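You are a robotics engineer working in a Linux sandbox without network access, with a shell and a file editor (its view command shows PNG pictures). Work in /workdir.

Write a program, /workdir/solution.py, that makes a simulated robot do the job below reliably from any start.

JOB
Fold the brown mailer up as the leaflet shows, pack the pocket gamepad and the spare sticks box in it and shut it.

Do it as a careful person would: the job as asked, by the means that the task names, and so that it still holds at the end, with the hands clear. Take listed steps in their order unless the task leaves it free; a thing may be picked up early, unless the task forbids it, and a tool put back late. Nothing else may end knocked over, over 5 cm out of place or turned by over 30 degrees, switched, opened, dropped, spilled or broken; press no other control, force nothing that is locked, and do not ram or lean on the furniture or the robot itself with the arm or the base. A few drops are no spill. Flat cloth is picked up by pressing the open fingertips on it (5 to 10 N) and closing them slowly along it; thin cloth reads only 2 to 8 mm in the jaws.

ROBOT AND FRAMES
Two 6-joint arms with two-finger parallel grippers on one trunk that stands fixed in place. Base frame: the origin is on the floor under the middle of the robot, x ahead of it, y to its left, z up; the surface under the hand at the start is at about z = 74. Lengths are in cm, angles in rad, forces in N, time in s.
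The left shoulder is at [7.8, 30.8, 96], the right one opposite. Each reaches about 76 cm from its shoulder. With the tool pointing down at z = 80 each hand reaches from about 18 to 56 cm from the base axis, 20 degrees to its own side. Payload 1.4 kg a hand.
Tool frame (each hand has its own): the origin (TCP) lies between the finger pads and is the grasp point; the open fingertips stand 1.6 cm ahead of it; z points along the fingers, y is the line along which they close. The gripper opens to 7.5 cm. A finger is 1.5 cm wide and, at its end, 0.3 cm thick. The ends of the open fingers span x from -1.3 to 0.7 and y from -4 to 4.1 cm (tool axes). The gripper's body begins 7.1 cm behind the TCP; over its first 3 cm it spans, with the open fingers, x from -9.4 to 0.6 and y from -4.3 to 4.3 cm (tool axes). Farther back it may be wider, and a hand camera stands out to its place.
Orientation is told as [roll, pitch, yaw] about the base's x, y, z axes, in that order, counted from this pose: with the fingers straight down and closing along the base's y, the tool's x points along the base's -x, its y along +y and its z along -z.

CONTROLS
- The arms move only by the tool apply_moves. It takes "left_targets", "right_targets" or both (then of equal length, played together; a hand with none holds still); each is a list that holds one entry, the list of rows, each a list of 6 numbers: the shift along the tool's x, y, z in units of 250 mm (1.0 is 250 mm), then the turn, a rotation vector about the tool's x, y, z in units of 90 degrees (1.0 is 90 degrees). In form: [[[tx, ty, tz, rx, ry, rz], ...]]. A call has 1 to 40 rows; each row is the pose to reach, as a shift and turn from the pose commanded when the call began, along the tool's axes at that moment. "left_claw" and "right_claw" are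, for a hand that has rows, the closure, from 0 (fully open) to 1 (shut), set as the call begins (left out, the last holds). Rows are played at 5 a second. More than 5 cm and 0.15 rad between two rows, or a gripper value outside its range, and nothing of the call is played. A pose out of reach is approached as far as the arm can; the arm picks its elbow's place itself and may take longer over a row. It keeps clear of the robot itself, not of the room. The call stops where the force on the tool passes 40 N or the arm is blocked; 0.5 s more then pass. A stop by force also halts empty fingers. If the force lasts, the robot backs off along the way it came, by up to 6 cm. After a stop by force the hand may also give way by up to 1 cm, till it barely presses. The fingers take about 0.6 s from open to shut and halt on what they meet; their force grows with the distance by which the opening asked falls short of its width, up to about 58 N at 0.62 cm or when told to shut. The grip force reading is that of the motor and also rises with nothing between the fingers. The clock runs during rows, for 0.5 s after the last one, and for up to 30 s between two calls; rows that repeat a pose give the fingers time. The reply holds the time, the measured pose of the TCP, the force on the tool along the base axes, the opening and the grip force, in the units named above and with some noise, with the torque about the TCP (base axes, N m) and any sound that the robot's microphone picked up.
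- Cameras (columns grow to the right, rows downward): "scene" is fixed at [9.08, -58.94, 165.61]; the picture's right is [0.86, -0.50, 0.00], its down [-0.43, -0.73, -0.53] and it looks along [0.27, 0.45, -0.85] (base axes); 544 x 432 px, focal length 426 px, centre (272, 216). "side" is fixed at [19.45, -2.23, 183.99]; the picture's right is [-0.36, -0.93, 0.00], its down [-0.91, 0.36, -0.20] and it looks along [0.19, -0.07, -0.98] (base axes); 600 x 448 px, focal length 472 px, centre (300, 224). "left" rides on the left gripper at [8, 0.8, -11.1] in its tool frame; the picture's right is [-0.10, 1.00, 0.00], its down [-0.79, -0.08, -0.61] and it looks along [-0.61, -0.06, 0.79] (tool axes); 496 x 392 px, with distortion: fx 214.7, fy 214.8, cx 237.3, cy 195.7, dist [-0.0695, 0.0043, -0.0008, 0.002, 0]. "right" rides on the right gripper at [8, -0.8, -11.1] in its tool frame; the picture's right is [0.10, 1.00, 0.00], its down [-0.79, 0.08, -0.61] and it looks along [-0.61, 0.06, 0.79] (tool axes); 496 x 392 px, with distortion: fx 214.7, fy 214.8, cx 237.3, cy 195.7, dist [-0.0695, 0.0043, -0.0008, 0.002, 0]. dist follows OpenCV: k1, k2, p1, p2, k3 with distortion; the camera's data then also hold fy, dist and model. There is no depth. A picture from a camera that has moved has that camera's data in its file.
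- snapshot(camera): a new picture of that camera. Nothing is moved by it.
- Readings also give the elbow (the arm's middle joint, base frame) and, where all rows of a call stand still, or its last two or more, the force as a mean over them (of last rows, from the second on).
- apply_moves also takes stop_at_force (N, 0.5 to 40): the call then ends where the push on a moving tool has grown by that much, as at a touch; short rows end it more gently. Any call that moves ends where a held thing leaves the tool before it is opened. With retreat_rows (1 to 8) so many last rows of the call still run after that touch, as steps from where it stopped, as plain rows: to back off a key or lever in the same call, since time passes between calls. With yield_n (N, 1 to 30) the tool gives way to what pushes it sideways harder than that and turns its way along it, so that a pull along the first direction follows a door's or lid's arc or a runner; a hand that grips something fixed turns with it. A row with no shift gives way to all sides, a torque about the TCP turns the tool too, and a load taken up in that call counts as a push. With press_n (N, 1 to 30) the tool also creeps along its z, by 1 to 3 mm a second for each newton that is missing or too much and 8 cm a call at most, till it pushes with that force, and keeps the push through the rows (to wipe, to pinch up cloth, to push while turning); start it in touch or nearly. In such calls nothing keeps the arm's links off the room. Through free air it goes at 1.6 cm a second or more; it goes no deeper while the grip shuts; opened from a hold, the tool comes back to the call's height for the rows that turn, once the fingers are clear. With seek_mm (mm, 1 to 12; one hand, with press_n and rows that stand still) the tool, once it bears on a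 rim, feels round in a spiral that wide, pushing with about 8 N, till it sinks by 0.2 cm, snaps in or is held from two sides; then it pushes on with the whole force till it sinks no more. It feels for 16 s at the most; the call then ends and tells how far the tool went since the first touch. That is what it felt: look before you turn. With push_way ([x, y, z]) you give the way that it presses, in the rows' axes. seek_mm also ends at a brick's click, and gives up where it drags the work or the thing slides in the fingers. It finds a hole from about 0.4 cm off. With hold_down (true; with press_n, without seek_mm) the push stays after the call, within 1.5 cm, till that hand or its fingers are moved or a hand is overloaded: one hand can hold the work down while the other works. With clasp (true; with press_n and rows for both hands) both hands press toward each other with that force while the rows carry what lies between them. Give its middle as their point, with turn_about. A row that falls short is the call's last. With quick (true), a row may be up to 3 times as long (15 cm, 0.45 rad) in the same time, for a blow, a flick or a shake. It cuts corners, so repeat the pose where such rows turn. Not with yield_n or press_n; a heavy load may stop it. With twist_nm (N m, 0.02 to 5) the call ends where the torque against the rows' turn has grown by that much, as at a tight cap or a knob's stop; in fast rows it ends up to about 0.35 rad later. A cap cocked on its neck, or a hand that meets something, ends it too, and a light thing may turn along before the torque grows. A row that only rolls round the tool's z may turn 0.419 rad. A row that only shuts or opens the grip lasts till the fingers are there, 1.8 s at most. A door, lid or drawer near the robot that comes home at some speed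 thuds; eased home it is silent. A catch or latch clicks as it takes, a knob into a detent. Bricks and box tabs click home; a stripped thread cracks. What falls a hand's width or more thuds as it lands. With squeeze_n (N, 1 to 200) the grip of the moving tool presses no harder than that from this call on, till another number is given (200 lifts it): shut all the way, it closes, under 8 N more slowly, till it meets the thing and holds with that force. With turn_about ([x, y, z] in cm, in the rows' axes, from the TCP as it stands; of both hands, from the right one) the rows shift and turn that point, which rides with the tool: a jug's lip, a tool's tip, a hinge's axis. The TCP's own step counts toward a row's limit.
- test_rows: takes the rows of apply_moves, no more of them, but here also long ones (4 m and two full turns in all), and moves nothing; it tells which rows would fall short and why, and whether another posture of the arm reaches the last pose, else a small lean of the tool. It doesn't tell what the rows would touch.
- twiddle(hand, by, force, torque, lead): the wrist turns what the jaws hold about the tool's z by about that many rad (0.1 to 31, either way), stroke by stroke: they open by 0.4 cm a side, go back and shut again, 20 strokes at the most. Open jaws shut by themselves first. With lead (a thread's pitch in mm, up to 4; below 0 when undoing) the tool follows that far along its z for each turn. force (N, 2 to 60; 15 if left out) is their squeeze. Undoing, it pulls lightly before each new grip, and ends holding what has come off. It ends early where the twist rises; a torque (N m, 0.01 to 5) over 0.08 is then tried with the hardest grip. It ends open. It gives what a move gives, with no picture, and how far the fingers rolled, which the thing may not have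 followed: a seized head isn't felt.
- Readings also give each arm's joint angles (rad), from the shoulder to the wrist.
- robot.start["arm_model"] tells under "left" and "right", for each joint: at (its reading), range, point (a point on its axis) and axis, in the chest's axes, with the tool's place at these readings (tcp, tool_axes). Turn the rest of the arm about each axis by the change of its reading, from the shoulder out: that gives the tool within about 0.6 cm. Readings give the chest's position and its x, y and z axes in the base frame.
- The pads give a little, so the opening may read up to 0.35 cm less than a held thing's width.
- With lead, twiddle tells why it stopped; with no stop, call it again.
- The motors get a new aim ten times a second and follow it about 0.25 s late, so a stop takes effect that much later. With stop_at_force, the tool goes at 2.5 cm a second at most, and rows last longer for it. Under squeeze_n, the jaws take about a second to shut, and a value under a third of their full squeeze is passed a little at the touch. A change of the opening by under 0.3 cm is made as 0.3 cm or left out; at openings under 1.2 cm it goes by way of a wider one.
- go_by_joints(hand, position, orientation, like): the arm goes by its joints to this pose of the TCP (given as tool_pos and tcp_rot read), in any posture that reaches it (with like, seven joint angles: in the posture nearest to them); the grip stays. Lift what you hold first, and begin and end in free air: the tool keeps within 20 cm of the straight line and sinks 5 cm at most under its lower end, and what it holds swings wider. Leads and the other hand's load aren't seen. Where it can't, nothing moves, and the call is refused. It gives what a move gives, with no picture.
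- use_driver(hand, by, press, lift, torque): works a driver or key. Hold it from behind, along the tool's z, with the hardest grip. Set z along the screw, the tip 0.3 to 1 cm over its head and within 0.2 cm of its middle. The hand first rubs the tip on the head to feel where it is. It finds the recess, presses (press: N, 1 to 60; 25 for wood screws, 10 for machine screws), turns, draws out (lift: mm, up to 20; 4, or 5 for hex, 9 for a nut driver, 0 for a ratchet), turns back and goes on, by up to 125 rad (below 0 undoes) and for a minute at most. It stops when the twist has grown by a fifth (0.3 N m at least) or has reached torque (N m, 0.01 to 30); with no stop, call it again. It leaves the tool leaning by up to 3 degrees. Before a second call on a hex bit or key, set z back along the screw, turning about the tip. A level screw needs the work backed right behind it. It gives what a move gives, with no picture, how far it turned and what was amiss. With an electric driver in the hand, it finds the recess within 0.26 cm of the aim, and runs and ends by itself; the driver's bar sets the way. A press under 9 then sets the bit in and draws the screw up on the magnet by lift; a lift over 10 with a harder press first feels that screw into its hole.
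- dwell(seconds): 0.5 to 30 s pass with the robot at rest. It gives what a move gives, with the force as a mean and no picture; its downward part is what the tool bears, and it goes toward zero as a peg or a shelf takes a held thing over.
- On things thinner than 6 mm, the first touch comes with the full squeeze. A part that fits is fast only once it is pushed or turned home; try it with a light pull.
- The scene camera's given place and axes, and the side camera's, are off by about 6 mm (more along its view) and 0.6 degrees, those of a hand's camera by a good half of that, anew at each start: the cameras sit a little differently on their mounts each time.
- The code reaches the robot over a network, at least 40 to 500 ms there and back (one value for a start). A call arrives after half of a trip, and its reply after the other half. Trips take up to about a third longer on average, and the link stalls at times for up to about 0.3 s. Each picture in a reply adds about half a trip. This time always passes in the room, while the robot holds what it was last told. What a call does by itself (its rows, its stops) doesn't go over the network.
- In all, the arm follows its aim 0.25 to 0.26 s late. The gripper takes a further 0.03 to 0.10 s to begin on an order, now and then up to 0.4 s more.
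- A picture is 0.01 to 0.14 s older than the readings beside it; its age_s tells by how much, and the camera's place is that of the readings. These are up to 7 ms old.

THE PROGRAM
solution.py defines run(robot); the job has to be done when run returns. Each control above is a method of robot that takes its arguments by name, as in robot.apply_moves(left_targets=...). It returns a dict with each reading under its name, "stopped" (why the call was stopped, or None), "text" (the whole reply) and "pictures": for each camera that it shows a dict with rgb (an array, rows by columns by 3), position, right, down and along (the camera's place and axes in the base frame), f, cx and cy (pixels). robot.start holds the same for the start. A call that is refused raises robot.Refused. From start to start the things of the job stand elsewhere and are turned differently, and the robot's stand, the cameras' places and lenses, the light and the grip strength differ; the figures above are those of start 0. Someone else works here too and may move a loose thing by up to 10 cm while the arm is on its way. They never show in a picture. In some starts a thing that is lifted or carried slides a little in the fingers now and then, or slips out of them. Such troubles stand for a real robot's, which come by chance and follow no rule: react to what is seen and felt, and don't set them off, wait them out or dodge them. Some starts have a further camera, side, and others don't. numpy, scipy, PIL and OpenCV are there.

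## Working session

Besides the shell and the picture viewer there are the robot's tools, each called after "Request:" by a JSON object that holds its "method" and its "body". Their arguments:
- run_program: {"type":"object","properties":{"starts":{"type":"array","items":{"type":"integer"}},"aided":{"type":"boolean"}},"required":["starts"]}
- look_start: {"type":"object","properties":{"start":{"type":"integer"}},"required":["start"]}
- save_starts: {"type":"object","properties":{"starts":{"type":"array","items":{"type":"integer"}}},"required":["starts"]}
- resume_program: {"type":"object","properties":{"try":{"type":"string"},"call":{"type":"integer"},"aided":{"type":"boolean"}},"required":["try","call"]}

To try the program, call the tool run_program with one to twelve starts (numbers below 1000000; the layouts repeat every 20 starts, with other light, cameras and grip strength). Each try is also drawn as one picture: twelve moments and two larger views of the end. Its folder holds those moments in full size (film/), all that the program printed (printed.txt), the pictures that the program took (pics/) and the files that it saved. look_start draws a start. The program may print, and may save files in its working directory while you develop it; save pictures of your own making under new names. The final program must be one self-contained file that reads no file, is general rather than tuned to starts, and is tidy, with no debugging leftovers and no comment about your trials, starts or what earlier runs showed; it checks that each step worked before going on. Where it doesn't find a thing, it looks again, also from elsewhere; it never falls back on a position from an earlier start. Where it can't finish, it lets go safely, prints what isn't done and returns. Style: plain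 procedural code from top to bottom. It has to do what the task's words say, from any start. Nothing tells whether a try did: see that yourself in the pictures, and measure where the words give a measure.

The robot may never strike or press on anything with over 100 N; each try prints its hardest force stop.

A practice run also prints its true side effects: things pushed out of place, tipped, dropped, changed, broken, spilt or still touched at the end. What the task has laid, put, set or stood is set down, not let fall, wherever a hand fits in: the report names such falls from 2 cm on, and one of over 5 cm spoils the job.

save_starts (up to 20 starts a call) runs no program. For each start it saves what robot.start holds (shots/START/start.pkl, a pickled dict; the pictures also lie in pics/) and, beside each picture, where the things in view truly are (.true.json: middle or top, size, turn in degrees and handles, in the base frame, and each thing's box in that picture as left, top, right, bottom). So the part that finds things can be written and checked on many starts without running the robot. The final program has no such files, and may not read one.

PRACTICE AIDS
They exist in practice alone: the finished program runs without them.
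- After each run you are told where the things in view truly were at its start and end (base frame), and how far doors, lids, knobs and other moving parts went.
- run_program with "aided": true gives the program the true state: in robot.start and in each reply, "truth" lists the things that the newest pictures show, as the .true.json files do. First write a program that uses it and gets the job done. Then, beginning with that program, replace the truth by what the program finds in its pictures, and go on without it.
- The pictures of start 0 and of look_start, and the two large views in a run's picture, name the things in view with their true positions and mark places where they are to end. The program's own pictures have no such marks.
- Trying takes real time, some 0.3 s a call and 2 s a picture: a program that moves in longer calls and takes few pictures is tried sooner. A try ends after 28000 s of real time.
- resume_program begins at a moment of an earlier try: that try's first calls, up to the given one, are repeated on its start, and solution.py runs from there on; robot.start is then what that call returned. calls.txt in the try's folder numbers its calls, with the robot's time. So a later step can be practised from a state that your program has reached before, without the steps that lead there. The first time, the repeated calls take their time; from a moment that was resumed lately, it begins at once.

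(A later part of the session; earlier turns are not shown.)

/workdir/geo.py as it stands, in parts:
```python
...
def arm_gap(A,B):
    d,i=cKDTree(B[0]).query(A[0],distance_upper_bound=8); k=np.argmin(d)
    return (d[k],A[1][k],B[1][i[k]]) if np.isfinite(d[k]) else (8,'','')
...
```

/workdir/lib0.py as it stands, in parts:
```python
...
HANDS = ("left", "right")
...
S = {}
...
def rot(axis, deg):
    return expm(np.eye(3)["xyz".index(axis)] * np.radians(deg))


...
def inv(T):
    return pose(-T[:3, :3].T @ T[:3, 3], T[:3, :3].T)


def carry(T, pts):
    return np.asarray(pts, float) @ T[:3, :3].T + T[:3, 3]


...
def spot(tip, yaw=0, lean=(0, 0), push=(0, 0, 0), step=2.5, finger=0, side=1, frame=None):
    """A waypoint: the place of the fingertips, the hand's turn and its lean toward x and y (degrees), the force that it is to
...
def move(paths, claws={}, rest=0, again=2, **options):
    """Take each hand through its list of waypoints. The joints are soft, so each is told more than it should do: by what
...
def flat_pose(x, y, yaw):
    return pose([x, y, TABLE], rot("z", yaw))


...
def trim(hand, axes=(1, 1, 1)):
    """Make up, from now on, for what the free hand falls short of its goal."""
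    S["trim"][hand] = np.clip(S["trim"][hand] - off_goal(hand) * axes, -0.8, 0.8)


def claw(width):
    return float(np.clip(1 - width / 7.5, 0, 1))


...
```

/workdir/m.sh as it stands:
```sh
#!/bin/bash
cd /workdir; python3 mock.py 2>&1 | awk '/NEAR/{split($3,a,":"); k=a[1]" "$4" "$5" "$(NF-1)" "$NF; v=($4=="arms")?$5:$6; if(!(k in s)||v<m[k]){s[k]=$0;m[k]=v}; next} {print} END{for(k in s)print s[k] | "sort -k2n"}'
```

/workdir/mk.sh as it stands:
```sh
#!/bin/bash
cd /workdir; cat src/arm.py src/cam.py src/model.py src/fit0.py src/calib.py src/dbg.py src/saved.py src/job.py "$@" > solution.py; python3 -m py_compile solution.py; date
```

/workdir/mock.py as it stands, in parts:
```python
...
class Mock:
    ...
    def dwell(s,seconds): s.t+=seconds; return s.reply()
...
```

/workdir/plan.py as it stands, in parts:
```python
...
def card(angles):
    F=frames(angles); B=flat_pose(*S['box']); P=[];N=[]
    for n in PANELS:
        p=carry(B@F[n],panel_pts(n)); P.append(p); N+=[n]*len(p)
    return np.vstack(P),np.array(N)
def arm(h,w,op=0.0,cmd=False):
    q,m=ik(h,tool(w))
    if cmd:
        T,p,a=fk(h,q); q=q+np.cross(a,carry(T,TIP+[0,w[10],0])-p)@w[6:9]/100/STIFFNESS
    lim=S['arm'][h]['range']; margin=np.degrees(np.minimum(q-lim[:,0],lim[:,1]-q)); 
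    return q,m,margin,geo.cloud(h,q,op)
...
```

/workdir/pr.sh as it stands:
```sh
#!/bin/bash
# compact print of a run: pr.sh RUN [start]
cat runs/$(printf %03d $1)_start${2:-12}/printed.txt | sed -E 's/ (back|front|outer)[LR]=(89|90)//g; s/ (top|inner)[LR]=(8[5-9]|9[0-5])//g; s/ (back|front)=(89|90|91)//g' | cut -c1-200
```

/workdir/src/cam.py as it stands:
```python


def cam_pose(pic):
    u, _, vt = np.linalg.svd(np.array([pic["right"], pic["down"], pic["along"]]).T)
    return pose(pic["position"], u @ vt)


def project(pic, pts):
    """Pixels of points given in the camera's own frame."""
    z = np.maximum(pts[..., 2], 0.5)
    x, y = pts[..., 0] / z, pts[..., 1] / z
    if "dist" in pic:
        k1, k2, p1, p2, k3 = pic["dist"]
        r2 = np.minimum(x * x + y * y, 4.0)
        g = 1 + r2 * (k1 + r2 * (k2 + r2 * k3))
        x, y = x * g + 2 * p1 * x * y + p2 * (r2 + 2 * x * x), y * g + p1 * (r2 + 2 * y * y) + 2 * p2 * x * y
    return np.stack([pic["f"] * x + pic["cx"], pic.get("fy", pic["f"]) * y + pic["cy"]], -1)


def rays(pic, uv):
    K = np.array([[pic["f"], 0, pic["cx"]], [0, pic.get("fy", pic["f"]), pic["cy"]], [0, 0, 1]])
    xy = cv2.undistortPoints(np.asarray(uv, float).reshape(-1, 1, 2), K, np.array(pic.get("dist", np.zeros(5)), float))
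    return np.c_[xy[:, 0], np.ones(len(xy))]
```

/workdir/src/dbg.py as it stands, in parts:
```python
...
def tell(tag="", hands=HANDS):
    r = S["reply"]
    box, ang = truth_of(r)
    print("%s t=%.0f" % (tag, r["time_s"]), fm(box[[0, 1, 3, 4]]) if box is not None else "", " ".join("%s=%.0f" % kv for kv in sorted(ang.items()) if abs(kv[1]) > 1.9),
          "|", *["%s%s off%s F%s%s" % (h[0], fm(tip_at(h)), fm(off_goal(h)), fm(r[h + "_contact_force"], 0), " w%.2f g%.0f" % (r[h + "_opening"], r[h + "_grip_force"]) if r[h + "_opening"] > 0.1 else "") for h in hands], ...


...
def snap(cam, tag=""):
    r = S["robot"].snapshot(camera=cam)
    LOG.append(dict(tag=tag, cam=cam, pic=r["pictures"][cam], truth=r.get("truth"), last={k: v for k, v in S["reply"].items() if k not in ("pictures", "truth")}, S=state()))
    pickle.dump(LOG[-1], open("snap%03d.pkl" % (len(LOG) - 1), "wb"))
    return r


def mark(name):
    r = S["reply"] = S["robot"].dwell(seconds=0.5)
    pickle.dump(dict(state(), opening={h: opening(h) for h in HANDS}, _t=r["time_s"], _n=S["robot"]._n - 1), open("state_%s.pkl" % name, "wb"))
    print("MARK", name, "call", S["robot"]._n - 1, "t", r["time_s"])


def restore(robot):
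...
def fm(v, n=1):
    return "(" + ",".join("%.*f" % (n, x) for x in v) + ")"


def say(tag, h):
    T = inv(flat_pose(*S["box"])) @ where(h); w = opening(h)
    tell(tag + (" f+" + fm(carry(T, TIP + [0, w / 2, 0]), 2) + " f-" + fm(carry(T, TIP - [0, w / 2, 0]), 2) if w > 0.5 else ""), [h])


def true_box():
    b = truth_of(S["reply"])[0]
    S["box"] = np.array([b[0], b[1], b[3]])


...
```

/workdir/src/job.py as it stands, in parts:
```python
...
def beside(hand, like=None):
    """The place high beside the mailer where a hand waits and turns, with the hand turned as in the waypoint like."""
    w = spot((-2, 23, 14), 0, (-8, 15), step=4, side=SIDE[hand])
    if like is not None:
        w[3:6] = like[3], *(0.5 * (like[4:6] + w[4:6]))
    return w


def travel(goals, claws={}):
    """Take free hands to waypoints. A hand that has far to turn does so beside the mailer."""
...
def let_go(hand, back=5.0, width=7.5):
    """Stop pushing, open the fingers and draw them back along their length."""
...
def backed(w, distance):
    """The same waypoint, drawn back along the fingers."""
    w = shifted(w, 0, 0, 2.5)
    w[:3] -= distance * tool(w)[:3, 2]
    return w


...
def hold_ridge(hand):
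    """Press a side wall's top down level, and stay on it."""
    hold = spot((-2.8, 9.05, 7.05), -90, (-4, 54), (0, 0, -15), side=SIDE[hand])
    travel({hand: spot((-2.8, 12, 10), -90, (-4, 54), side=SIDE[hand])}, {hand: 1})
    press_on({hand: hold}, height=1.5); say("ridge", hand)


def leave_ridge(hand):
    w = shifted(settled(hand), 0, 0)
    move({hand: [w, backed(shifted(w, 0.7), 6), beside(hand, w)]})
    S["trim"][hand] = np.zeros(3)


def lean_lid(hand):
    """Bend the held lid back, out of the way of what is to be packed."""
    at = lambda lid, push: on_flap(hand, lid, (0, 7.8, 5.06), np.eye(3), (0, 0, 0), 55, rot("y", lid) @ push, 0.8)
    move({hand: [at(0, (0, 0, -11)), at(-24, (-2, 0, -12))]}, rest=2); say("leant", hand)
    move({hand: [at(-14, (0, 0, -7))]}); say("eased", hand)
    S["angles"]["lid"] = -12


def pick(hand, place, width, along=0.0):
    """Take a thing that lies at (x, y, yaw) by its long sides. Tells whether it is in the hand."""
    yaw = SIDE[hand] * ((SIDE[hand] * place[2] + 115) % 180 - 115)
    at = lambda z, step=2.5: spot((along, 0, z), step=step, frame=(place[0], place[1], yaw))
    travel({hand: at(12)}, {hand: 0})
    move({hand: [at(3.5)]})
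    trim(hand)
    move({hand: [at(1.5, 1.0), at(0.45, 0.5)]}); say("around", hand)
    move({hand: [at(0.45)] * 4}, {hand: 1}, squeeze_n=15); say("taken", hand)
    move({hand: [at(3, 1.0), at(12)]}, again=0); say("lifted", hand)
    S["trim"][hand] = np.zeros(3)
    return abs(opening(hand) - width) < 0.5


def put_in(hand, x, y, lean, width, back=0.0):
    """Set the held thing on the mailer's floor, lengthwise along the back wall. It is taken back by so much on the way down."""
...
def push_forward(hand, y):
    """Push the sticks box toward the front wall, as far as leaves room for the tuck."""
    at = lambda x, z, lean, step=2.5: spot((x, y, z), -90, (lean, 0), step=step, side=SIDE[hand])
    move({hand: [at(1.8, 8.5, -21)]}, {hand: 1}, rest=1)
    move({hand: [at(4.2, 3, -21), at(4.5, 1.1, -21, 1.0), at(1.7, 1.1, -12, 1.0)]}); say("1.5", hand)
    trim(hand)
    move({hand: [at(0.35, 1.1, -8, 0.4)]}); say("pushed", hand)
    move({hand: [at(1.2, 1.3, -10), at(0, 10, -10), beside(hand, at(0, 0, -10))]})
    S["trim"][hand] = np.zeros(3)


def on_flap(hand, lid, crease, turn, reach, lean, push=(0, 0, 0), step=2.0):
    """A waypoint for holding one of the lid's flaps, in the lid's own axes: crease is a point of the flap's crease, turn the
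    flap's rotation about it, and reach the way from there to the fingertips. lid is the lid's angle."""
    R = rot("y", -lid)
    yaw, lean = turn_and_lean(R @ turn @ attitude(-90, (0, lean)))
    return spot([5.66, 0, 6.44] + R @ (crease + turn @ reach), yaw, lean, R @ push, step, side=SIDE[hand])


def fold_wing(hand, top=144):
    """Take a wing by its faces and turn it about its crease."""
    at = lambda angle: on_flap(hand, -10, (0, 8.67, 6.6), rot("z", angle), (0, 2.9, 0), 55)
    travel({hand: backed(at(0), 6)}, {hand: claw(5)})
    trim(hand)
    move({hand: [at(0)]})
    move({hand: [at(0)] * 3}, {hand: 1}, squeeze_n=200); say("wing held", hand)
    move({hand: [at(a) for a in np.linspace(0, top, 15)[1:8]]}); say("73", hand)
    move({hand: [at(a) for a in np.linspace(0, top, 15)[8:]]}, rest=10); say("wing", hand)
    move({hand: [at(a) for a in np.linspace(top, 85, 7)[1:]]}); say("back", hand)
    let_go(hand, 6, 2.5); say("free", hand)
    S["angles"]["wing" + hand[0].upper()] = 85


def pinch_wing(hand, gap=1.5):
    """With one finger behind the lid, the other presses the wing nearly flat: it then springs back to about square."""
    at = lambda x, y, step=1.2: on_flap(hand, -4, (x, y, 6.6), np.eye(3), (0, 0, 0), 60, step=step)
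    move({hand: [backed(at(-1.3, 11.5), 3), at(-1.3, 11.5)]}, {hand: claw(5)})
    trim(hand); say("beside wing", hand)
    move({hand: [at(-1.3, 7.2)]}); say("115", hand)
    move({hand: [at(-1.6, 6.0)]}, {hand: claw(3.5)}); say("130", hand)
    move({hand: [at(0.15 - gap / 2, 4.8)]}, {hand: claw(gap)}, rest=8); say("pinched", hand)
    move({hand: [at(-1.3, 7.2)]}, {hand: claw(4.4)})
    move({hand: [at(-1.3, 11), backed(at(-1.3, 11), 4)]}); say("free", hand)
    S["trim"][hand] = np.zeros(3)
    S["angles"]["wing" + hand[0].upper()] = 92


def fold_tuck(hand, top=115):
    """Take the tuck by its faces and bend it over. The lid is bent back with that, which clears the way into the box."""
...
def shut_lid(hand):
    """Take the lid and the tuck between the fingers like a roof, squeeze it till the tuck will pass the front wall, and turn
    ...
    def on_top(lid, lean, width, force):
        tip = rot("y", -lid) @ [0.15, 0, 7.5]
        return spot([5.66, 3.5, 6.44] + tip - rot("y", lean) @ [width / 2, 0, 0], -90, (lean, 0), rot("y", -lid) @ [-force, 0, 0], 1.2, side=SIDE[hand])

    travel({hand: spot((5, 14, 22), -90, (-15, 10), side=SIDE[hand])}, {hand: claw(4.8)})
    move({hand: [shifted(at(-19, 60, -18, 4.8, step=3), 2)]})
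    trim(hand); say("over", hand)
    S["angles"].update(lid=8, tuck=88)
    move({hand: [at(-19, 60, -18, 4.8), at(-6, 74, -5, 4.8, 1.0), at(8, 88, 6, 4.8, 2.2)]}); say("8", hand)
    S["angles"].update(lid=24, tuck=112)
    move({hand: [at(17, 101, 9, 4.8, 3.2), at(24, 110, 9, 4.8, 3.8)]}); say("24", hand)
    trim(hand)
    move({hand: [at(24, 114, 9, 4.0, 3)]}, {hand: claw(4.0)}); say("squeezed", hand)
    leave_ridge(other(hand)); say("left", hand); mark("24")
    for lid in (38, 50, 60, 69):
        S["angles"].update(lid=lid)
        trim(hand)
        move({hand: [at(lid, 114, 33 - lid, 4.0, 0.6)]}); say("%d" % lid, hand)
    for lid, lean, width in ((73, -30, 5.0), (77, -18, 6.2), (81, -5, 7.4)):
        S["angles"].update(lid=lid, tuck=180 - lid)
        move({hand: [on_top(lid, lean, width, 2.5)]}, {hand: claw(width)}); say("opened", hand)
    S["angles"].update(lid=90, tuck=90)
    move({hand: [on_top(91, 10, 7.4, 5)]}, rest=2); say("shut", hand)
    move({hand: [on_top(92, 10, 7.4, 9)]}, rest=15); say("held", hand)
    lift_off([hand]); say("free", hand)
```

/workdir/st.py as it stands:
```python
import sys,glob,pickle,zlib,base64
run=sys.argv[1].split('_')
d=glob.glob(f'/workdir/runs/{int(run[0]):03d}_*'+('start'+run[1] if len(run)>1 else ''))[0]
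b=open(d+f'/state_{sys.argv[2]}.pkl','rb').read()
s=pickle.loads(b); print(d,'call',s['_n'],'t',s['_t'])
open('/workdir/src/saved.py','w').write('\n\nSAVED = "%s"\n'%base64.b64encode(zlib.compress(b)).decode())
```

Request:
{"method": "resume_program", "body": {"try": "055_start12", "call": 323, "aided": true}}

```text
start 12: the program ran to its end; ended at 682 s after 23 calls; force stops 0; side effects: none; picture: runs/056_start12/film.png
truly, at the start (base frame, cm): brown mailer middle [32.8, -0.5, 74.1], turned -87.0 degrees; pocket gamepad middle [43.8, 21.8, 74.8], turned -158.0 degrees; brown mailer inside top [33.2, -0.5, 74.3], turned -87.0 degrees; spare sticks box middle [45.4, -32.0, 75.0], turned -119.0 degrees; brown mailer right wall top middle [33.5, -17.0, 74.1], turned to 0.0 degrees (shut 90.0, open 0.0); brown mailer right inner wall middle [33.6, -20.4, 74.1], turned to 0.0 degrees (shut 90.0, open 0.0); brown mailer left wall top middle [32.0, 15.9, 74.1], turned to 0.0 degrees (shut 90.0, open 0.0); brown mailer right outer wall middle [33.3, -13.5, 74.1], turned to -0.0 degrees (shut 90.0, open 0.0); brown mailer left inner wall middle [31.9, 19.4, 74.1], turned to 0.0 degrees (shut 90.0, open 0.0); brown mailer left outer wall middle [32.2, 12.5, 74.1], turned to -0.0 degrees (shut 90.0, open 0.0); brown mailer left back ear middle [40.9, 11.8, 74.1], turned to 0.0 degrees (shut 90.0, open 0.0); brown mailer right back ear middle [41.9, -12.1, 74.1], turned to 0.0 degrees (shut 90.0, open 0.0); brown mailer right front ear middle [24.6, -12.9, 74.1], turned to -0.0 degrees (shut 90.0, open 0.0); brown mailer left front ear middle [23.6, 11.1, 74.1], turned to -0.0 degrees (shut 90.0, open 0.0); brown mailer left lid wing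 middle [49.8, 11.3, 74.1], turned to 0.0 degrees (shut 90.0, open 0.0); brown mailer right lid wing middle [50.7, -10.8, 74.1], turned to 0.0 degrees (shut 90.0, open 0.0)
truly, at the end (base frame, cm): brown mailer middle [37.7, 0.0, 74.1], turned -85.0 degrees; pocket gamepad middle [39.9, 2.6, 75.1], turned 96.0 degrees; brown mailer inside top [38.1, 0.1, 74.3], turned -85.0 degrees; spare sticks box middle [31.7, -16.1, 75.0], turned -77.0 degrees; brown mailer right wall top middle [38.5, -9.5, 80.4], turned to 93.7 degrees (shut 90.0, open 0.0); brown mailer right outer wall middle [38.5, -9.8, 77.3], turned to 89.6 degrees (shut 90.0, open 0.0); brown mailer left wall top middle [36.8, 9.5, 80.4], turned to 93.4 degrees (shut 90.0, open 0.0); brown mailer right lid wing middle [38.5, -8.6, 77.9], turned to 90.0 degrees (shut 90.0, open 0.0); brown mailer right inner wall middle [38.5, -9.1, 77.3], turned to 85.6 degrees (shut 90.0, open 0.0); brown mailer left outer wall middle [36.8, 9.8, 77.3], turned to 89.6 degrees (shut 90.0, open 0.0); brown mailer left lid wing middle [37.0, 8.7, 77.9], turned to 91.1 degrees (shut 90.0, open 0.0); brown mailer left inner wall middle [36.9, 9.1, 77.3], turned to 85.9 degrees (shut 90.0, open 0.0); brown mailer lid middle [37.7, 0.0, 80.2], turned to 91.2 degrees (shut 90.0, open 0.0); brown mailer back wall middle [43.2, 0.5, 77.3], turned to 91.2 degrees (shut 90.0, open 0.0); brown mailer tuck flap middle [32.3, -0.4, 77.2], turned to 88.3 degrees (shut 90.0, open 0.0); brown mailer front wall middle [32.0, -0.5, 77.3], turned to 89.2 degrees (shut 90.0, open 0.0)
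truly, parts that move: brown mailer right wall top turns from 90 (shut) to 0 (open) degrees: 0 at the start, 0 to 94.9 on the way, 93.7 at the end; brown mailer right inner wall turns from 90 (shut) to 0 (open) degrees: 0 at the start, 0 to 85.8 on the way, 85.6 at the end; brown mailer left wall top turns from 90 (shut) to 0 (open) degrees: 0 at the start, 0 to 94.9 on the way, 93.4 at the end; brown mailer right outer wall turns from 90 (shut) to 0 (open) degrees: -0 at the start, -0 to 89.8 on the way, 89.6 at the end; brown mailer left inner wall turns from 90 (shut) to 0 (open) degrees: 0 at the start, 0 to 92.2 on the way, 85.9 at the end; brown mailer left outer wall turns from 90 (shut) to 0 (open) degrees: -0 at the start, -0 to 90.4 on the way, 89.6 at the end; brown mailer left back ear turns from 90 (shut) to 0 (open) degrees: 0 at the start, 0 to 0 on the way, 0 at the end; brown mailer right back ear turns from 90 (shut) to 0 (open) degrees: 0 at the start, 0 to 0 on the way, 0 at the end
 off(0.1,0.1,0.4) F(3,-2,3) w3.99 g2
60 f+(-0.93,3.69,10.56) f-(-4.51,3.68,8.71) t=660 (39.8,0.8,5.0,0.0) back=91 front=90 innerL=86 innerR=85 lid=56 outerL=90 outerR=90 topL=94 topR=94 tuck=120 wingL=91 wingR=90 | l(-2.7,3.7,9.6) off(-0.1,0.2,0.3) F(-0,-2,4) w4.03 g3
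   MOVED (0.5,-0.3,0.0) shut_lid:1028
69 f+(-1.40,3.20,9.25) f-(-4.63,3.19,6.84) t=661 (40.3,0.5,5.0,0.0) back=91 front=90 innerL=86 innerR=85 lid=68 outerL=90 outerR=90 topL=94 topR=94 tuck=119 wingL=91 wingR=90 | l(-3.0,3.2,8.0) off(-0.0,-0.3,0.1) F(0,0,5) w4.03 g4
opened f+(-1.20,3.08,9.08) f-(-5.45,3.08,6.41) t=663 (40.4,0.4,5.0,0.0) back=91 front=87 innerL=86 innerR=86 lid=69 outerL=90 outerR=90 topL=94 topR=94 tuck=103 wingL=91 wingR=90 | l(-3.3,3.1,7.7) off(0.3,-0.4,0.2) F(-1,3,6) w5.02 g0
   MOVED (-1.3,-0.2,0.0) shut_lid:1031
opened f+(-1.09,2.83,8.51) f-(-6.90,2.83,6.37) t=664 (39.1,0.2,5.0,0.0) back=91 front=87 innerL=86 innerR=86 lid=70 outerL=90 outerR=90 topL=94 topR=94 tuck=101 wingL=91 wingR=90 | l(-4.0,2.8,7.4) off(0.6,-0.6,0.1) F(-2,2,5) w6.20 g0
   MOVED (-1.4,-0.2,0.0) shut_lid:1031
opened f+(-1.14,2.87,7.82) f-(-8.51,2.87,6.93) t=665 (37.7,0.0,5.0,0.0) back=91 front=88 innerL=86 innerR=86 lid=71 outerL=90 outerR=90 topL=94 topR=94 tuck=102 wingL=91 wingR=90 | l(-4.8,2.9,7.4) off(0.6,-0.6,-0.1) F(-2,5,5) w7.42 g1
shut f+(-1.41,2.88,6.39) f-(-8.72,2.86,7.48) t=667 (37.7,0.0,5.0,0.0) back=91 front=89 innerL=86 innerR=86 lid=91 outerL=90 outerR=90 topL=93 topR=94 tuck=88 wingL=91 wingR=90 | l(-5.1,2.9,6.9) off(0.5,-0.6,-0.2) F(-2,2,8) w7.39 g0
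held f+(-1.39,2.72,6.45) f-(-8.68,2.72,7.50) t=671 (37.7,0.0,5.0,0.0) back=91 front=89 innerL=86 innerR=86 lid=91 outerL=90 outerR=90 topL=93 topR=94 tuck=88 wingL=91 wingR=90 | l(-5.0,2.7,7.0) off(0.5,-0.8,0.0) F(3,-3,17) w7.36 g0
free f+(-1.60,2.54,10.37) f-(-8.87,2.50,11.72) t=672 (37.7,0.0,5.0,0.0) back=91 front=89 innerL=86 innerR=86 lid=91 outerL=90 outerR=90 topL=93 topR=94 tuck=88 wingL=91 wingR=90 | l(-5.2,2.5,11.0) off(-0.1,-0.4,-0.9) F(1,0,-2) w7.39 g0
end t=676 (37.7,0.0,5.0,0.0) back=91 front=89 innerL=86 innerR=86 lid=91 outerL=90 outerR=90 topL=93 topR=94 tuck=88 wingL=91 wingR=90 | l(-1.8,22.1,14.0) off(-0.3,-0.1,0.0) F(3,-0,1) w7.39 g0 r(-0.8,-21.8,12.2) off(0.7,1.2,-1.8) F(2,-0,0)
later t=682 (37.7,0.0,5.0,0.0) back=91 front=89 innerL=86 innerR=86 lid=91 outerL=90 outerR=90 topL=93 topR=94 tuck=88 wingL=91 wingR=90 | l(0.8,22.7,14.0) off(-0.4,-0.1,-0.0) F(2,-1,0) w7.39 g0 r(1.1,-21.1,12.2) off(0.7,1.3,-1.8) F(2,-1,-1)
```

```bash
cd /workdir && ./pr.sh 56 | sed 's/ wingL=9[0-9] wingR=9[0-9]//' | head -50
```

```text
start t=644 (39.9,0.8,4.0,0.0) lid=-17 tuck=59 | l(5.0,3.5,22.8) off(0.0,-0.4,0.3) F(3,-2,0) w3.50 g0 r(-2.6,-7.5,6.8) off(0.1,1.6,-0.3) F(-1,-0,19)
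over f+(11.58,3.25,22.94) f-(7.02,3.24,21.47) t=647 (39.9,0.8,4.0,0.0) lid=-17 tuck=59 | l(9.3,3.2,22.2) off(0.0,-0.2,-0.2) F(-7,6,-4) w4.79 g0
8 f+(4.69,3.55,16.60) f-(-0.13,3.57,16.72) t=650 (39.9,0.8,4.0,0.0) lid=10 tuck=91 | l(2.3,3.6,16.7) off(-0.6,0.0,-0.2) F(4,-4,4) w4.82 g1
24 f+(3.43,3.64,13.81) f-(-1.37,3.64,14.24) t=651 (39.9,0.8,4.0,0.0) lid=22 tuck=115 | l(1.0,3.6,14.0) off(0.2,0.2,0.3) F(-1,-2,7) w4.82 g2
squeezed f+(2.32,3.48,13.34) f-(-1.39,3.49,13.75) t=652 (39.9,0.8,4.0,0.0) lid=22 tuck=122 | l(0.5,3.5,13.5) off(-0.2,-0.0,-0.1) F(-0,1,4) w3.73 g5
left f+(2.41,3.63,13.25) f-(-1.55,3.62,13.69) t=655 (39.8,0.9,5.0,0.0) lid=21 tuck=121 | l(0.4,3.6,13.5) off(-0.2,0.1,-0.1) F(-1,2,6) w3.99 g1
MARK 24 call 9 t 656.6
38 f+(1.23,3.66,12.54) f-(-2.75,3.65,12.22) t=658 (39.8,0.8,5.0,0.0) lid=32 tuck=121 | l(-0.8,3.7,12.4) off(0.2,0.2,0.2) F(5,-5,3) w3.99 g2
50 f+(-0.02,3.60,11.68) f-(-3.84,3.59,10.53) t=659 (39.8,0.8,5.0,0.0) lid=44 tuck=121 | l(-1.9,3.6,11.1) off(0.1,0.1,0.4) F(3,-2,3) w3.99 g2
60 f+(-0.93,3.69,10.56) f-(-4.51,3.68,8.71) t=660 (39.8,0.8,5.0,0.0) lid=56 tuck=120 | l(-2.7,3.7,9.6) off(-0.1,0.2,0.3) F(-0,-2,4) w4.03 g3
   MOVED (0.5,-0.3,0.0) shut_lid:1028
69 f+(-1.40,3.20,9.25) f-(-4.63,3.19,6.84) t=661 (40.3,0.5,5.0,0.0) lid=68 tuck=119 | l(-3.0,3.2,8.0) off(-0.0,-0.3,0.1) F(0,0,5) w4.03 g4
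opened f+(-1.20,3.08,9.08) f-(-5.45,3.08,6.41) t=663 (40.4,0.4,5.0,0.0) front=87 lid=69 tuck=103 | l(-3.3,3.1,7.7) off(0.3,-0.4,0.2) F(-1,3,6) w5.02 g0
   MOVED (-1.3,-0.2,0.0) shut_lid:1031
opened f+(-1.09,2.83,8.51) f-(-6.90,2.83,6.37) t=664 (39.1,0.2,5.0,0.0) front=87 lid=70 tuck=101 | l(-4.0,2.8,7.4) off(0.6,-0.6,0.1) F(-2,2,5) w6.20 g0
   MOVED (-1.4,-0.2,0.0) shut_lid:1031
opened f+(-1.14,2.87,7.82) f-(-8.51,2.87,6.93) t=665 (37.7,0.0,5.0,0.0) front=88 lid=71 tuck=102 | l(-4.8,2.9,7.4) off(0.6,-0.6,-0.1) F(-2,5,5) w7.42 g1
shut f+(-1.41,2.88,6.39) f-(-8.72,2.86,7.48) t=667 (37.7,0.0,5.0,0.0) lid=91 tuck=88 | l(-5.1,2.9,6.9) off(0.5,-0.6,-0.2) F(-2,2,8) w7.39 g0
held f+(-1.39,2.72,6.45) f-(-8.68,2.72,7.50) t=671 (37.7,0.0,5.0,0.0) lid=91 tuck=88 | l(-5.0,2.7,7.0) off(0.5,-0.8,0.0) F(3,-3,17) w7.36 g0
free f+(-1.60,2.54,10.37) f-(-8.87,2.50,11.72) t=672 (37.7,0.0,5.0,0.0) lid=91 tuck=88 | l(-5.2,2.5,11.0) off(-0.1,-0.4,-0.9) F(1,0,-2) w7.39 g0
end t=676 (37.7,0.0,5.0,0.0) lid=91 tuck=88 | l(-1.8,22.1,14.0) off(-0.3,-0.1,0.0) F(3,-0,1) w7.39 g0 r(-0.8,-21.8,12.2) off(0.7,1.2,-1.8) F(2,-0,0)
later t=682 (37.7,0.0,5.0,0.0) lid=91 tuck=88 | l(0.8,22.7,14.0) off(-0.4,-0.1,-0.0) F(2,-1,0) w7.39 g0 r(1.1,-21.1,12.2) off(0.7,1.3,-1.8) F(2,-1,-1)
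```

```bash
cd /workdir && python3 - <<'E'
s=open('src/job.py').read()
s=s.replace('''    for lid, lean, width in ((73, -30, 5.0), (77, -18, 6.2), (81, -5, 7.4)):
        S["angles"].update(lid=lid, tuck=180 - lid)
        move({hand: [on_top(lid, lean, width, 2.5)]}, {hand: claw(width)}); say("opened", hand)
    S["angles"].update(lid=90, tuck=90)
    move({hand: [on_top(91, 10, 7.4, 5)]}, rest=2); say("shut", hand)
    move({hand: [on_top(92, 10, 7.4, 9)]}, rest=15); say("held", hand)
''','''    S["angles"].update(lid=72, tuck=103)
    move({hand: [on_top(71, -12, 4.7, 2.5)]}, {hand: claw(4.7)}); say("opened", hand)
    S["angles"].update(lid=90, tuck=90)
    move({hand: [on_top(78, 3, 5.8, 3), on_top(91, 12, 5.8, 5), on_top(92, 12, 5.8, 9)]}, {hand: claw(5.8)}, rest=8); say("shut", hand)
''')
s=s.replace("at(24, 110, 9, 4.8, 3.8)","at(24, 107, 9, 4.8, 3.5)").replace("at(24, 114, 9, 4.0, 3)","at(24, 112, 9, 4.0, 2.5)").replace("at(lid, 114, 33 - lid, 4.0, 0.6)","at(lid, 112, 33 - lid, 4.0, 0.6)")
s=s.replace('''say("left", hand); mark("24")''','''say("left", hand)''')
i=s.index('def lean_lid'); j=s.index('def pick(')
s=s[:i]+s[j:]
i=s.index('def fold_wing'); j=s.index('def pinch_wing')
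s=s[:i]+'''def fold_wing(hand, top=126):
    """Take a wing by its faces and turn it about its crease."""
    at = lambda angle, reach=2.9: on_flap(hand, -6, (0, 8.67, 6.6), rot("z", angle), (0, reach, 0), 55)
    travel({hand: backed(at(0), 6)}, {hand: claw(5)})
    trim(hand)
    move({hand: [at(0)]})
    move({hand: [at(0)] * 3}, {hand: 1}, squeeze_n=200); say("wing held", hand)
    move({hand: [at(a) for a in np.linspace(0, top, 13)[1:]]}, rest=2); say("wing", hand)
    move({hand: [at(a) for a in np.linspace(top, 78, 5)[1:]]}); say("back", hand)
    let_go(hand, 6, 2.5); say("free", hand)
    S["angles"]["wing" + hand[0].upper()] = 70
    move({hand: [backed(at(a), 7) for a in (50, 25)]})


'''+s[j:]
s=s.replace("def pinch_wing(hand, gap=1.5)","def pinch_wing(hand, gap=1.2)")
open('src/job.py','w').write(s)
E
cat > src/e25.py <<'E'


THINGS = {"pocket gamepad": (46.7, 22.2, -157), "spare sticks box": (45.4, -32, -119)}


def look(tag):
    r = snap("scene"); S["reply"] = S["robot"].dwell(seconds=0.5); tell(tag); true_box()
    for t in r["truth"]:
        if t["name"] in THINGS:
            THINGS[t["name"]] = (*t["centre"][:2], t["yaw"])
            print("   ", t["name"], fm(carry(inv(flat_pose(*S["box"])), t["centre"])), t["yaw"] - S["box"][2], t["tilt"])


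def run(robot):
    restore(robot)
    globals()["MOCK_W"] = 4.5
    print(pick("right", THINGS["spare sticks box"], 4.5)); true_box()
    put_in("right", 0.9, 4.0, -12, 4.5); true_box()
    push_forward("right", 4.0)
    look("sticks"); mark("sticks")
    globals()["MOCK_W"] = 5.0
    print(pick("left", THINGS["pocket gamepad"], 5.0)); true_box()
    put_in("left", 2.0, 1.8, -17, 5.0, 0.9)
    travel({"left": beside("left", S["goal"]["left"])})
    look("packed"); mark("packed")
    hold_ridge("right"); true_box()
    fold_wing("left"); true_box()
    pinch_wing("left")
    leave_ridge("right"); true_box()
    hold_ridge("left"); true_box()
    fold_wing("right"); true_box()
    pinch_wing("right"); true_box()
    mark("wings")
    fold_tuck("right"); true_box()
    mark("tuck")
    shut_lid("right")
    travel({h: beside(h, S["goal"][h]) for h in HANDS})
    look("end")
E
python3 st.py 53 sides; ./mk.sh src/e25.py; ./m.sh; python3 t/lay.py
```

```text
/workdir/runs/053_start12 call 57 t 433.9
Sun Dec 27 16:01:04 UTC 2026
mock ok: time 174 calls 94
  NEAR 8 put_in:925<run:1043 right card 0.1 j6 tuck
  NEAR 13 push_forward:937<run:1044 right card 0.0 j6 tuck
  NEAR 26 put_in:928<run:1048 left card 0.0 f1+1 lid
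  NEAR 28 put_in:930<run:1048 left card 0.0 f2+1 lid
  NEAR 38 fold_wing:958<run:1052 left card 0.1 f1-1 wingL
  NEAR 39 fold_wing:959<run:1052 left card 0.2 f1+1 wingL
  NEAR 40 fold_wing:960<run:1052 left card 0.4 f2-1 tuck
  NEAR 47 pinch_wing:973<run:1053 left card 0.0 f1-1 wingL
  NEAR 56 fold_wing:958<run:1056 right card 0.1 f1+1 wingR
  NEAR 57 fold_wing:959<run:1056 right card 0.1 f1-1 wingR
  NEAR 58 fold_wing:960<run:1056 right card 0.5 f2+1 tuck
  NEAR 66 pinch_wing:974<run:1057 right card 0.0 f1+1 wingR
  NEAR 73 fold_tuck:988<run:1059 right card 0.0 f1+1 tuck
  NEAR 74 fold_tuck:989<run:1059 right card 0.0 f2-1 tuck
  NEAR 75 let_go:645<fold_tuck:990 right card 0.1 f1+1 tuck
0 [34.0, -6.4] 12.0 pad ([46.7, 14.8], -161.0, array([17., 18.])) sticks ([49.3, -37.7], -107.0, array([  8., -34.]))
1 [38.1, -2.0] -25.0 pad ([49.6, 25.4], -104.0, array([-1., 30.])) sticks ([53.9, -32.0], -121.0, array([ 27., -21.]))
2 [27.3, 9.7] -13.0 pad ([41.6, 34.6], 82.0, array([ 8., 27.])) sticks ([40.7, -21.1], -69.0, array([ 20., -27.]))
3 [32.8, -2.6] -9.0 pad ([52.0, 27.9], 0.0, array([14., 33.])) sticks ([52.6, -31.2], -73.0, array([ 24., -25.]))
4 [36.6, 8.2] -5.0 pad ([54.1, 38.7], 122.0, array([15., 32.])) sticks ([49.7, -18.0], -78.0, array([ 15., -25.]))
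5 [34.6, -3.9] 9.0 pad ([52.9, 24.1], 139.0, array([22., 25.])) sticks ([51.3, -30.2], -90.0, array([ 12., -29.]))
6 [35.6, -0.5] -13.0 pad ([49.4, 23.7], -87.0, array([ 8., 27.])) sticks ([54.7, -34.4], -104.0, array([ 26., -29.]))
7 [24.5, 4.5] -7.0 pad ([39.0, 28.8], -94.0, array([11., 26.])) sticks ([42.5, -26.8], -122.0, array([ 22., -29.]))
8 [30.5, -8.3] 12.0 pad ([45.3, 20.2], 141.0, array([20., 25.])) sticks ([45.1, -37.2], -70.0, array([  8., -31.]))
9 [33.0, -2.5] 23.0 pad ([54.3, 24.2], 72.0, array([30., 16.])) sticks ([53.6, -34.3], -108.0, array([  7., -37.]))
10 [34.0, 16.7] 7.0 pad ([45.3, 39.8], -54.0, array([14., 22.])) sticks ([47.5, -12.3], -97.0, array([ 10., -30.]))
11 [29.2, -4.8] -27.0 pad ([46.8, 22.1], 4.0, array([ 3., 32.])) sticks ([45.8, -38.5], -86.0, array([ 30., -22.]))
12 [32.8, -0.5] 3.0 pad ([43.8, 21.8], -158.0, array([12., 22.])) sticks ([45.4, -32.0], -119.0, array([ 11., -32.]))
13 [40.9, 4.9] -4.0 pad ([54.0, 25.6], 118.0, array([12., 22.])) sticks ([54.8, -21.9], -82.0, array([ 16., -26.]))
14 [32.4, 6.5] -10.0 pad ([48.9, 26.4], -73.0, array([13., 22.])) sticks ([49.4, -21.7], -83.0, array([ 22., -25.]))
15 [28.4, -1.4] 32.0 pad ([43.1, 25.2], -94.0, array([27., 15.])) sticks ([43.7, -27.6], -105.0, array([ -1., -30.]))
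16 [42.1, 11.4] -19.0 pad ([57.1, 39.0], -34.0, array([ 5., 31.])) sticks ([58.4, -20.0], -87.0, array([ 26., -24.]))
17 [28.5, 13.4] 1.0 pad ([48.2, 31.8], 142.0, array([20., 18.])) sticks ([47.9, -12.1], -92.0, array([ 19., -26.]))
18 [28.4, 1.3] -35.0 pad ([43.6, 31.4], -162.0, array([-5., 33.])) sticks ([47.0, -27.1], -96.0, array([ 32., -13.]))
19 [33.3, 7.1] 6.0 pad ([50.5, 32.4], -11.0, array([20., 23.])) sticks ([51.0, -17.7], -86.0, array([ 15., -27.]))
```

```bash
cd /workdir && cat > t/p4.py <<'E'
import sys; sys.path.insert(0,'/workdir')
from plan import *
base=dict(front=90,back=90,**{k+s:90 for k in('front','back','outer','top','inner') for s in 'LR'})
for box in ([36.5,0,0],[36,-1.7,7],[36.5,0,-7]):
  S['box']=np.array(box,float)
  C=card(dict(base,lid=0))
  for x,lean,w,z in ((0.9,-12,5.1,1.2),(1.2,-17,5.1,1.4),(1.5,-20,5.1,1.5),(1.8,-23,5.1,1.6),(4.5,-21,0,1.1),(4.0,-27,0,1.1),(1.7,-15,0,1.1),(0.35,-8,0,1.1),(0.35,-15,0,1.1),(0.35,-22,0,1.1)):
        wp=spot((x,4,z),-90,(lean,0),side=-1)
        q,m,mg,A=arm('right',wp,w); out=[]
        for names in (['lid','tuck','wingL','wingR'],['back'],['front'],['innerR','topR']):
            k=np.isin(C[1],names); d,a,bb=geo.arm_gap(A,(C[0][k],C[1][k])); out.append('%.1f %s/%s'%(d,a,bb))
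        P=carry(inv(flat_pose(*S['box'])),A[0][A[1]=='j6'])
        print(box,x,lean,w,out,P.max(0)[0].round(1))
E
python3 t/p4.py
```

```text
[36.5, 0, 0] 0.9 -12 5.1 ['0.6 j6/tuck', '1.7 f1-1/back', '0.4 f2+1/front', '4.6 f1-1/innerR'] 5.1
[36.5, 0, 0] 1.2 -17 5.1 ['1.6 f2-1/lid', '1.8 f0-1/back', '0.0 f2+1/front', '4.6 f0+1/innerR'] 3.7
[36.5, 0, 0] 1.5 -20 5.1 ['1.7 f2-1/lid', '1.6 f0-1/back', '0.0 f2+1/front', '4.6 f1+1/innerR'] 3.0
[36.5, 0, 0] 1.8 -23 5.1 ['1.9 f2-1/lid', '1.3 f0-1/back', '0.1 f2+1/front', '4.6 f1+1/innerR'] 2.3
[36.5, 0, 0] 4.5 -21 0 ['0.0 j6/tuck', '1.0 f0-1/back', '3.4 plate/front', '4.6 f0+1/innerR'] 5.8
[36.5, 0, 0] 4.0 -27 0 ['1.7 plate/lid', '1.5 f0-1/back', '2.0 plate/front', '4.6 f1-1/topR'] 3.3
[36.5, 0, 0] 1.7 -15 0 ['0.8 j6/tuck', '3.5 f1-1/back', '2.0 plate/front', '4.6 f0-1/innerR'] 4.9
[36.5, 0, 0] 0.35 -8 0 ['0.1 j6/tuck', '4.1 f1-1/back', '2.5 plate/front', '4.6 f0-1/innerR'] 5.8
[36.5, 0, 0] 0.35 -15 0 ['2.2 j6/tuck', '4.9 f1-1/back', '1.7 plate/front', '4.6 f1+1/topR'] 3.4
[36.5, 0, 0] 0.35 -22 0 ['4.6 plate/lid', '5.1 f0-1/back', '1.1 f2+1/front', '4.6 f1+1/innerR'] 1.0
[36, -1.7, 7] 0.9 -12 5.1 ['0.1 j6/tuck', '1.7 f1-1/back', '0.4 f2+1/front', '4.6 f1-1/innerR'] 5.6
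[36, -1.7, 7] 1.2 -17 5.1 ['1.5 j6/tuck', '1.8 f0-1/back', '0.0 f2+1/front', '4.6 f0+1/innerR'] 4.2
[36, -1.7, 7] 1.5 -20 5.1 ['1.7 f2-1/lid', '1.6 f0-1/back', '0.0 f2+1/front', '4.6 f1+1/innerR'] 3.5
[36, -1.7, 7] 1.8 -23 5.1 ['1.9 f2-1/lid', '1.3 f0-1/back', '0.1 f2+1/front', '4.6 f1+1/innerR'] 2.9
[36, -1.7, 7] 4.5 -21 0 ['0.1 j6/tuck', '1.0 f0-1/back', '3.4 plate/front', '4.6 f0+1/innerR'] 6.4
[36, -1.7, 7] 4.0 -27 0 ['1.7 plate/lid', '1.5 f0-1/back', '2.0 plate/front', '4.6 f1-1/topR'] 3.9
[36, -1.7, 7] 1.7 -15 0 ['0.3 j6/tuck', '3.5 f1-1/back', '2.0 plate/front', '4.6 f0-1/innerR'] 5.4
[36, -1.7, 7] 0.35 -8 0 ['0.1 j6/tuck', '4.1 f1-1/back', '2.5 plate/front', '4.6 f0-1/innerR'] 6.4
[36, -1.7, 7] 0.35 -15 0 ['1.7 j6/tuck', '4.9 f1-1/back', '1.7 plate/front', '4.6 f0-1/innerR'] 4.0
[36, -1.7, 7] 0.35 -22 0 ['4.0 j6/tuck', '5.1 f0-1/back', '1.1 f2+1/front', '4.6 f1+1/innerR'] 1.6
[36.5, 0, -7] 0.9 -12 5.1 ['1.2 j6/tuck', '1.7 f1-1/back', '0.4 f2+1/front', '4.6 f1-1/innerR'] 4.5
[36.5, 0, -7] 1.2 -17 5.1 ['1.6 f2-1/lid', '1.8 f0-1/back', '0.0 f2+1/front', '4.6 f1+1/innerR'] 3.1
[36.5, 0, -7] 1.5 -20 5.1 ['1.7 f2-1/lid', '1.6 f0-1/back', '0.0 f2+1/front', '4.6 f1+1/innerR'] 2.4
[36.5, 0, -7] 1.8 -23 5.1 ['1.9 f2-1/lid', '1.3 f0-1/back', '0.1 f2+1/front', '4.6 f1+1/innerR'] 1.7
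[36.5, 0, -7] 4.5 -21 0 ['0.3 plate/lid', '1.0 f0-1/back', '3.4 plate/front', '4.6 f0+1/innerR'] 5.3
[36.5, 0, -7] 4.0 -27 0 ['1.7 plate/lid', '1.5 f0-1/back', '2.0 plate/front', '4.6 f1-1/topR'] 2.8
[36.5, 0, -7] 1.7 -15 0 ['1.4 j6/tuck', '3.5 f1-1/back', '2.0 plate/front', '4.6 f0-1/innerR'] 4.3
[36.5, 0, -7] 0.35 -8 0 ['0.4 j6/tuck', '4.1 f1-1/back', '2.5 plate/front', '4.6 f0-1/innerR'] 5.3
[36.5, 0, -7] 0.35 -15 0 ['2.9 j6/tuck', '4.9 f1-1/back', '1.7 plate/front', '4.6 f1+1/topR'] 2.8
[36.5, 0, -7] 0.35 -22 0 ['4.6 plate/lid', '5.1 f0-1/back', '1.1 f2+1/front', '4.6 f1+1/innerR'] 0.4
```

```bash
cd /workdir && python3 - <<'E'
s=open('src/job.py').read()
s=s.replace("at(1.8, 8.5, -21)]","at(1.2, 8.5, -26)]").replace("[at(4.2, 3, -21), at(4.5, 1.1, -21, 1.0), at(1.7, 1.1, -12, 1.0)]","[at(4.1, 3, -26), at(4.6, 1.1, -26, 1.0), at(1.9, 1.1, -20, 1.0)]").replace("at(0.35, 1.1, -8, 0.4)","at(0.55, 1.1, -17, 0.4)").replace("[at(1.2, 1.3, -10), at(0, 10, -10), beside(hand, at(0, 0, -10))]","[at(1.3, 1.3, -17), at(0, 10, -17), beside(hand, at(0, 0, -10))]")
open('src/job.py','w').write(s)
s=open('src/e25.py').read()
s=s.replace('0.9, 4.0, -12, 4.5','1.5, 4.0, -16, 4.5')
open('src/e25.py','w').write(s)
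E
./mk.sh src/e25.py; ./m.sh | head -6
```

```text
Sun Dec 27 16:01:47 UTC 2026
mock ok: time 174 calls 94
  NEAR 9 put_in:928<run:1043 right card 0.6 j6 tuck
  NEAR 13 push_forward:937<run:1044 right card 0.6 j6 tuck
  NEAR 26 put_in:928<run:1048 left card 0.0 f1+1 lid
  NEAR 28 put_in:930<run:1048 left card 0.0 f2+1 lid
  NEAR 38 fold_wing:958<run:1052 left card 0.1 f1-1 wingL
```

Request:
{"method": "resume_program", "body": {"try": "053_start12", "call": 228, "aided": true}}

```text
start 12: the program ran to its end; ended at 620 s after 92 calls; force stops 0; side effects: none; picture: runs/057_start12/film.png
truly, at the start (base frame, cm): brown mailer middle [32.8, -0.5, 74.1], turned -87.0 degrees; pocket gamepad middle [43.8, 21.8, 74.8], turned -158.0 degrees; brown mailer inside top [33.2, -0.5, 74.3], turned -87.0 degrees; spare sticks box middle [45.4, -32.0, 75.0], turned -119.0 degrees; brown mailer right wall top middle [33.5, -17.0, 74.1], turned to 0.0 degrees (shut 90.0, open 0.0); brown mailer right inner wall middle [33.6, -20.4, 74.1], turned to 0.0 degrees (shut 90.0, open 0.0); brown mailer left wall top middle [32.0, 15.9, 74.1], turned to 0.0 degrees (shut 90.0, open 0.0); brown mailer right outer wall middle [33.3, -13.5, 74.1], turned to -0.0 degrees (shut 90.0, open 0.0); brown mailer left inner wall middle [31.9, 19.4, 74.1], turned to 0.0 degrees (shut 90.0, open 0.0); brown mailer left outer wall middle [32.2, 12.5, 74.1], turned to -0.0 degrees (shut 90.0, open 0.0); brown mailer left back ear middle [40.9, 11.8, 74.1], turned to 0.0 degrees (shut 90.0, open 0.0); brown mailer right back ear middle [41.9, -12.1, 74.1], turned to 0.0 degrees (shut 90.0, open 0.0); brown mailer right front ear middle [24.6, -12.9, 74.1], turned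 to -0.0 degrees (shut 90.0, open 0.0); brown mailer left front ear middle [23.6, 11.1, 74.1], turned to -0.0 degrees (shut 90.0, open 0.0); brown mailer left lid wing middle [49.8, 11.3, 74.1], turned to 0.0 degrees (shut 90.0, open 0.0); brown mailer right lid wing middle [50.7, -10.8, 74.1], turned to 0.0 degrees (shut 90.0, open 0.0)
truly, at the end (base frame, cm): brown mailer middle [37.1, -1.4, 74.1], turned -88.0 degrees; pocket gamepad middle [39.8, 1.3, 76.4], turned 90.0 degrees; brown mailer inside top [37.5, -1.4, 74.3], turned -88.0 degrees; spare sticks box middle [37.5, -6.2, 75.3], turned -83.0 degrees; brown mailer left wall top middle [36.7, 8.1, 80.4], turned to 94.3 degrees (shut 90.0, open 0.0); brown mailer right wall top middle [37.4, -10.9, 80.4], turned to 93.5 degrees (shut 90.0, open 0.0); brown mailer left outer wall middle [36.7, 8.4, 77.3], turned to 89.6 degrees (shut 90.0, open 0.0); brown mailer left lid wing middle [36.9, 7.3, 77.9], turned to 89.0 degrees (shut 90.0, open 0.0); brown mailer right outer wall middle [37.4, -11.3, 77.3], turned to 89.6 degrees (shut 90.0, open 0.0); brown mailer left inner wall middle [36.7, 7.7, 77.3], turned to 85.0 degrees (shut 90.0, open 0.0); brown mailer right inner wall middle [37.4, -10.6, 77.3], turned to 85.8 degrees (shut 90.0, open 0.0); brown mailer right lid wing middle [37.5, -10.1, 77.9], turned to 91.3 degrees (shut 90.0, open 0.0); brown mailer lid middle [37.1, -1.4, 80.2], turned to 91.3 degrees (shut 90.0, open 0.0); brown mailer front wall middle [31.4, -1.6, 77.3], turned to 89.2 degrees (shut 90.0, open 0.0); brown mailer tuck flap middle [31.7, -1.6, 77.2], turned to 88.2 degrees (shut 90.0, open 0.0); brown mailer back wall middle [42.7, -1.2, 77.3], turned to 91.1 degrees (shut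 90.0, open 0.0)
truly, parts that move: brown mailer right wall top turns from 90 (shut) to 0 (open) degrees: 0 at the start, 0 to 95 on the way, 93.5 at the end; brown mailer right inner wall turns from 90 (shut) to 0 (open) degrees: 0 at the start, 0 to 89.7 on the way, 85.8 at the end; brown mailer left wall top turns from 90 (shut) to 0 (open) degrees: 0 at the start, 0 to 94.9 on the way, 94.3 at the end; brown mailer right outer wall turns from 90 (shut) to 0 (open) degrees: -0 at the start, -0 to 89.7 on the way, 89.6 at the end; brown mailer left inner wall turns from 90 (shut) to 0 (open) degrees: 0 at the start, 0 to 93.2 on the way, 85 at the end; brown mailer left outer wall turns from 90 (shut) to 0 (open) degrees: -0 at the start, -0 to 90.4 on the way, 89.6 at the end; brown mailer left back ear turns from 90 (shut) to 0 (open) degrees: 0 at the start, 0 to 0 on the way, 0 at the end; brown mailer right back ear turns from 90 (shut) to 0 (open) degrees: 0 at the start, 0 to 0 on the way, 0 at the end
2
squeezed f+(-1.75,-3.46,14.10) f-(2.24,-3.44,13.58) t=601 (36.2,-1.5,2.0,0.0) back=91 front=90 innerL=85 innerR=86 lid=23 outerL=90 outerR=90 topL=95 topR=94 tuck=112 wingL=93 wingR=92 | r(0.2,-3.4,13.8) off(-0.3,0.0,0.2) F(2,2,3) w4.03 g1
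left f+(-1.75,-3.46,14.10) f-(2.24,-3.44,13.58) t=604 (36.2,-1.5,2.0,0.0) back=91 front=90 innerL=85 innerR=86 lid=23 outerL=90 outerR=90 topL=95 topR=94 tuck=112 wingL=93 wingR=92 | r(0.2,-3.4,13.8) off(-0.3,0.0,0.2) F(1,1,4) w4.03 g1
38 f+(-3.21,-3.66,12.42) f-(0.81,-3.66,12.73) t=606 (36.2,-1.5,2.0,0.0) back=91 front=90 innerL=85 innerR=86 lid=34 outerL=90 outerR=90 topL=95 topR=94 tuck=112 wingL=93 wingR=92 | r(-1.2,-3.7,12.6) off(-0.1,-0.2,0.3) F(2,2,4) w4.03 g2
50 f+(-4.10,-3.56,10.51) f-(-0.29,-3.52,11.69) t=607 (36.4,-1.5,3.0,0.0) back=91 front=90 innerL=85 innerR=86 lid=47 outerL=90 outerR=90 topL=95 topR=94 tuck=113 wingL=93 wingR=92 | r(-2.2,-3.5,11.1) off(-0.1,-0.0,0.4) F(0,2,3) w3.99 g2
   MOVED (0.9,0.2,0.0) shut_lid:1020
60 f+(-4.09,-3.34,8.30) f-(-0.53,-3.30,10.20) t=609 (37.3,-1.3,3.0,0.0) back=91 front=90 innerL=85 innerR=86 lid=61 outerL=90 outerR=90 topL=95 topR=94 tuck=111 wingL=93 wingR=92 | r(-2.3,-3.3,9.2) off(0.4,0.2,-0.1) F(1,4,2) w4.03 g4
69 f+(-4.13,-3.47,6.54) f-(-0.93,-3.48,9.00) t=610 (37.4,-1.3,3.0,0.0) back=91 front=90 innerL=85 innerR=86 lid=71 outerL=90 outerR=90 topL=95 topR=94 tuck=110 wingL=93 wingR=92 | r(-2.5,-3.5,7.8) off(0.5,0.0,-0.2) F(0,0,4) w4.03 g4
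opened f+(-5.87,-3.44,7.02) f-(-1.26,-3.45,8.06) t=612 (37.3,-1.3,2.0,0.0) back=91 front=89 innerL=85 innerR=86 lid=77 outerL=90 outerR=90 topL=94 topR=94 tuck=100 wingL=93 wingR=92 | r(-3.6,-3.4,7.5) off(0.1,0.1,-1.0) F(-2,-3,2) w4.72 g0
shut f+(-7.11,-3.63,7.16) f-(-1.41,-3.59,6.19) t=615 (37.1,-1.4,2.0,0.0) back=91 front=89 innerL=85 innerR=86 lid=91 outerL=90 outerR=90 topL=94 topR=94 tuck=88 wingL=89 wingR=91 | r(-4.3,-3.6,6.7) off(0.4,-0.1,-0.3) F(-4,-2,16) w5.78 g0
free f+(-7.31,-3.76,11.59) f-(-1.62,-3.79,10.41) t=617 (37.1,-1.4,2.0,0.0) back=91 front=89 innerL=85 innerR=86 lid=91 outerL=90 outerR=90 topL=94 topR=94 tuck=88 wingL=89 wingR=91 | r(-4.5,-3.8,11.0) off(-0.1,-0.2,-0.9) F(1,1,-2) w5.81 g0
end t=620 (37.1,-1.4,2.0,0.0) back=91 front=89 innerL=85 innerR=86 lid=91 outerL=90 outerR=90 topL=94 topR=94 tuck=88 wingL=89 wingR=91 | l(-1.5,21.8,14.0) off(-0.3,-0.2,-0.0) F(-0,1,-1) r(-2.0,-23.2,14.0) off(-0.2,-0.3,0.0) F(2,0,0) w5.81 g0
    pocket gamepad (2.8,2.6,2.4) 88.0 12
    spare sticks box (0.2,-4.8,1.3) -85.0 0
```

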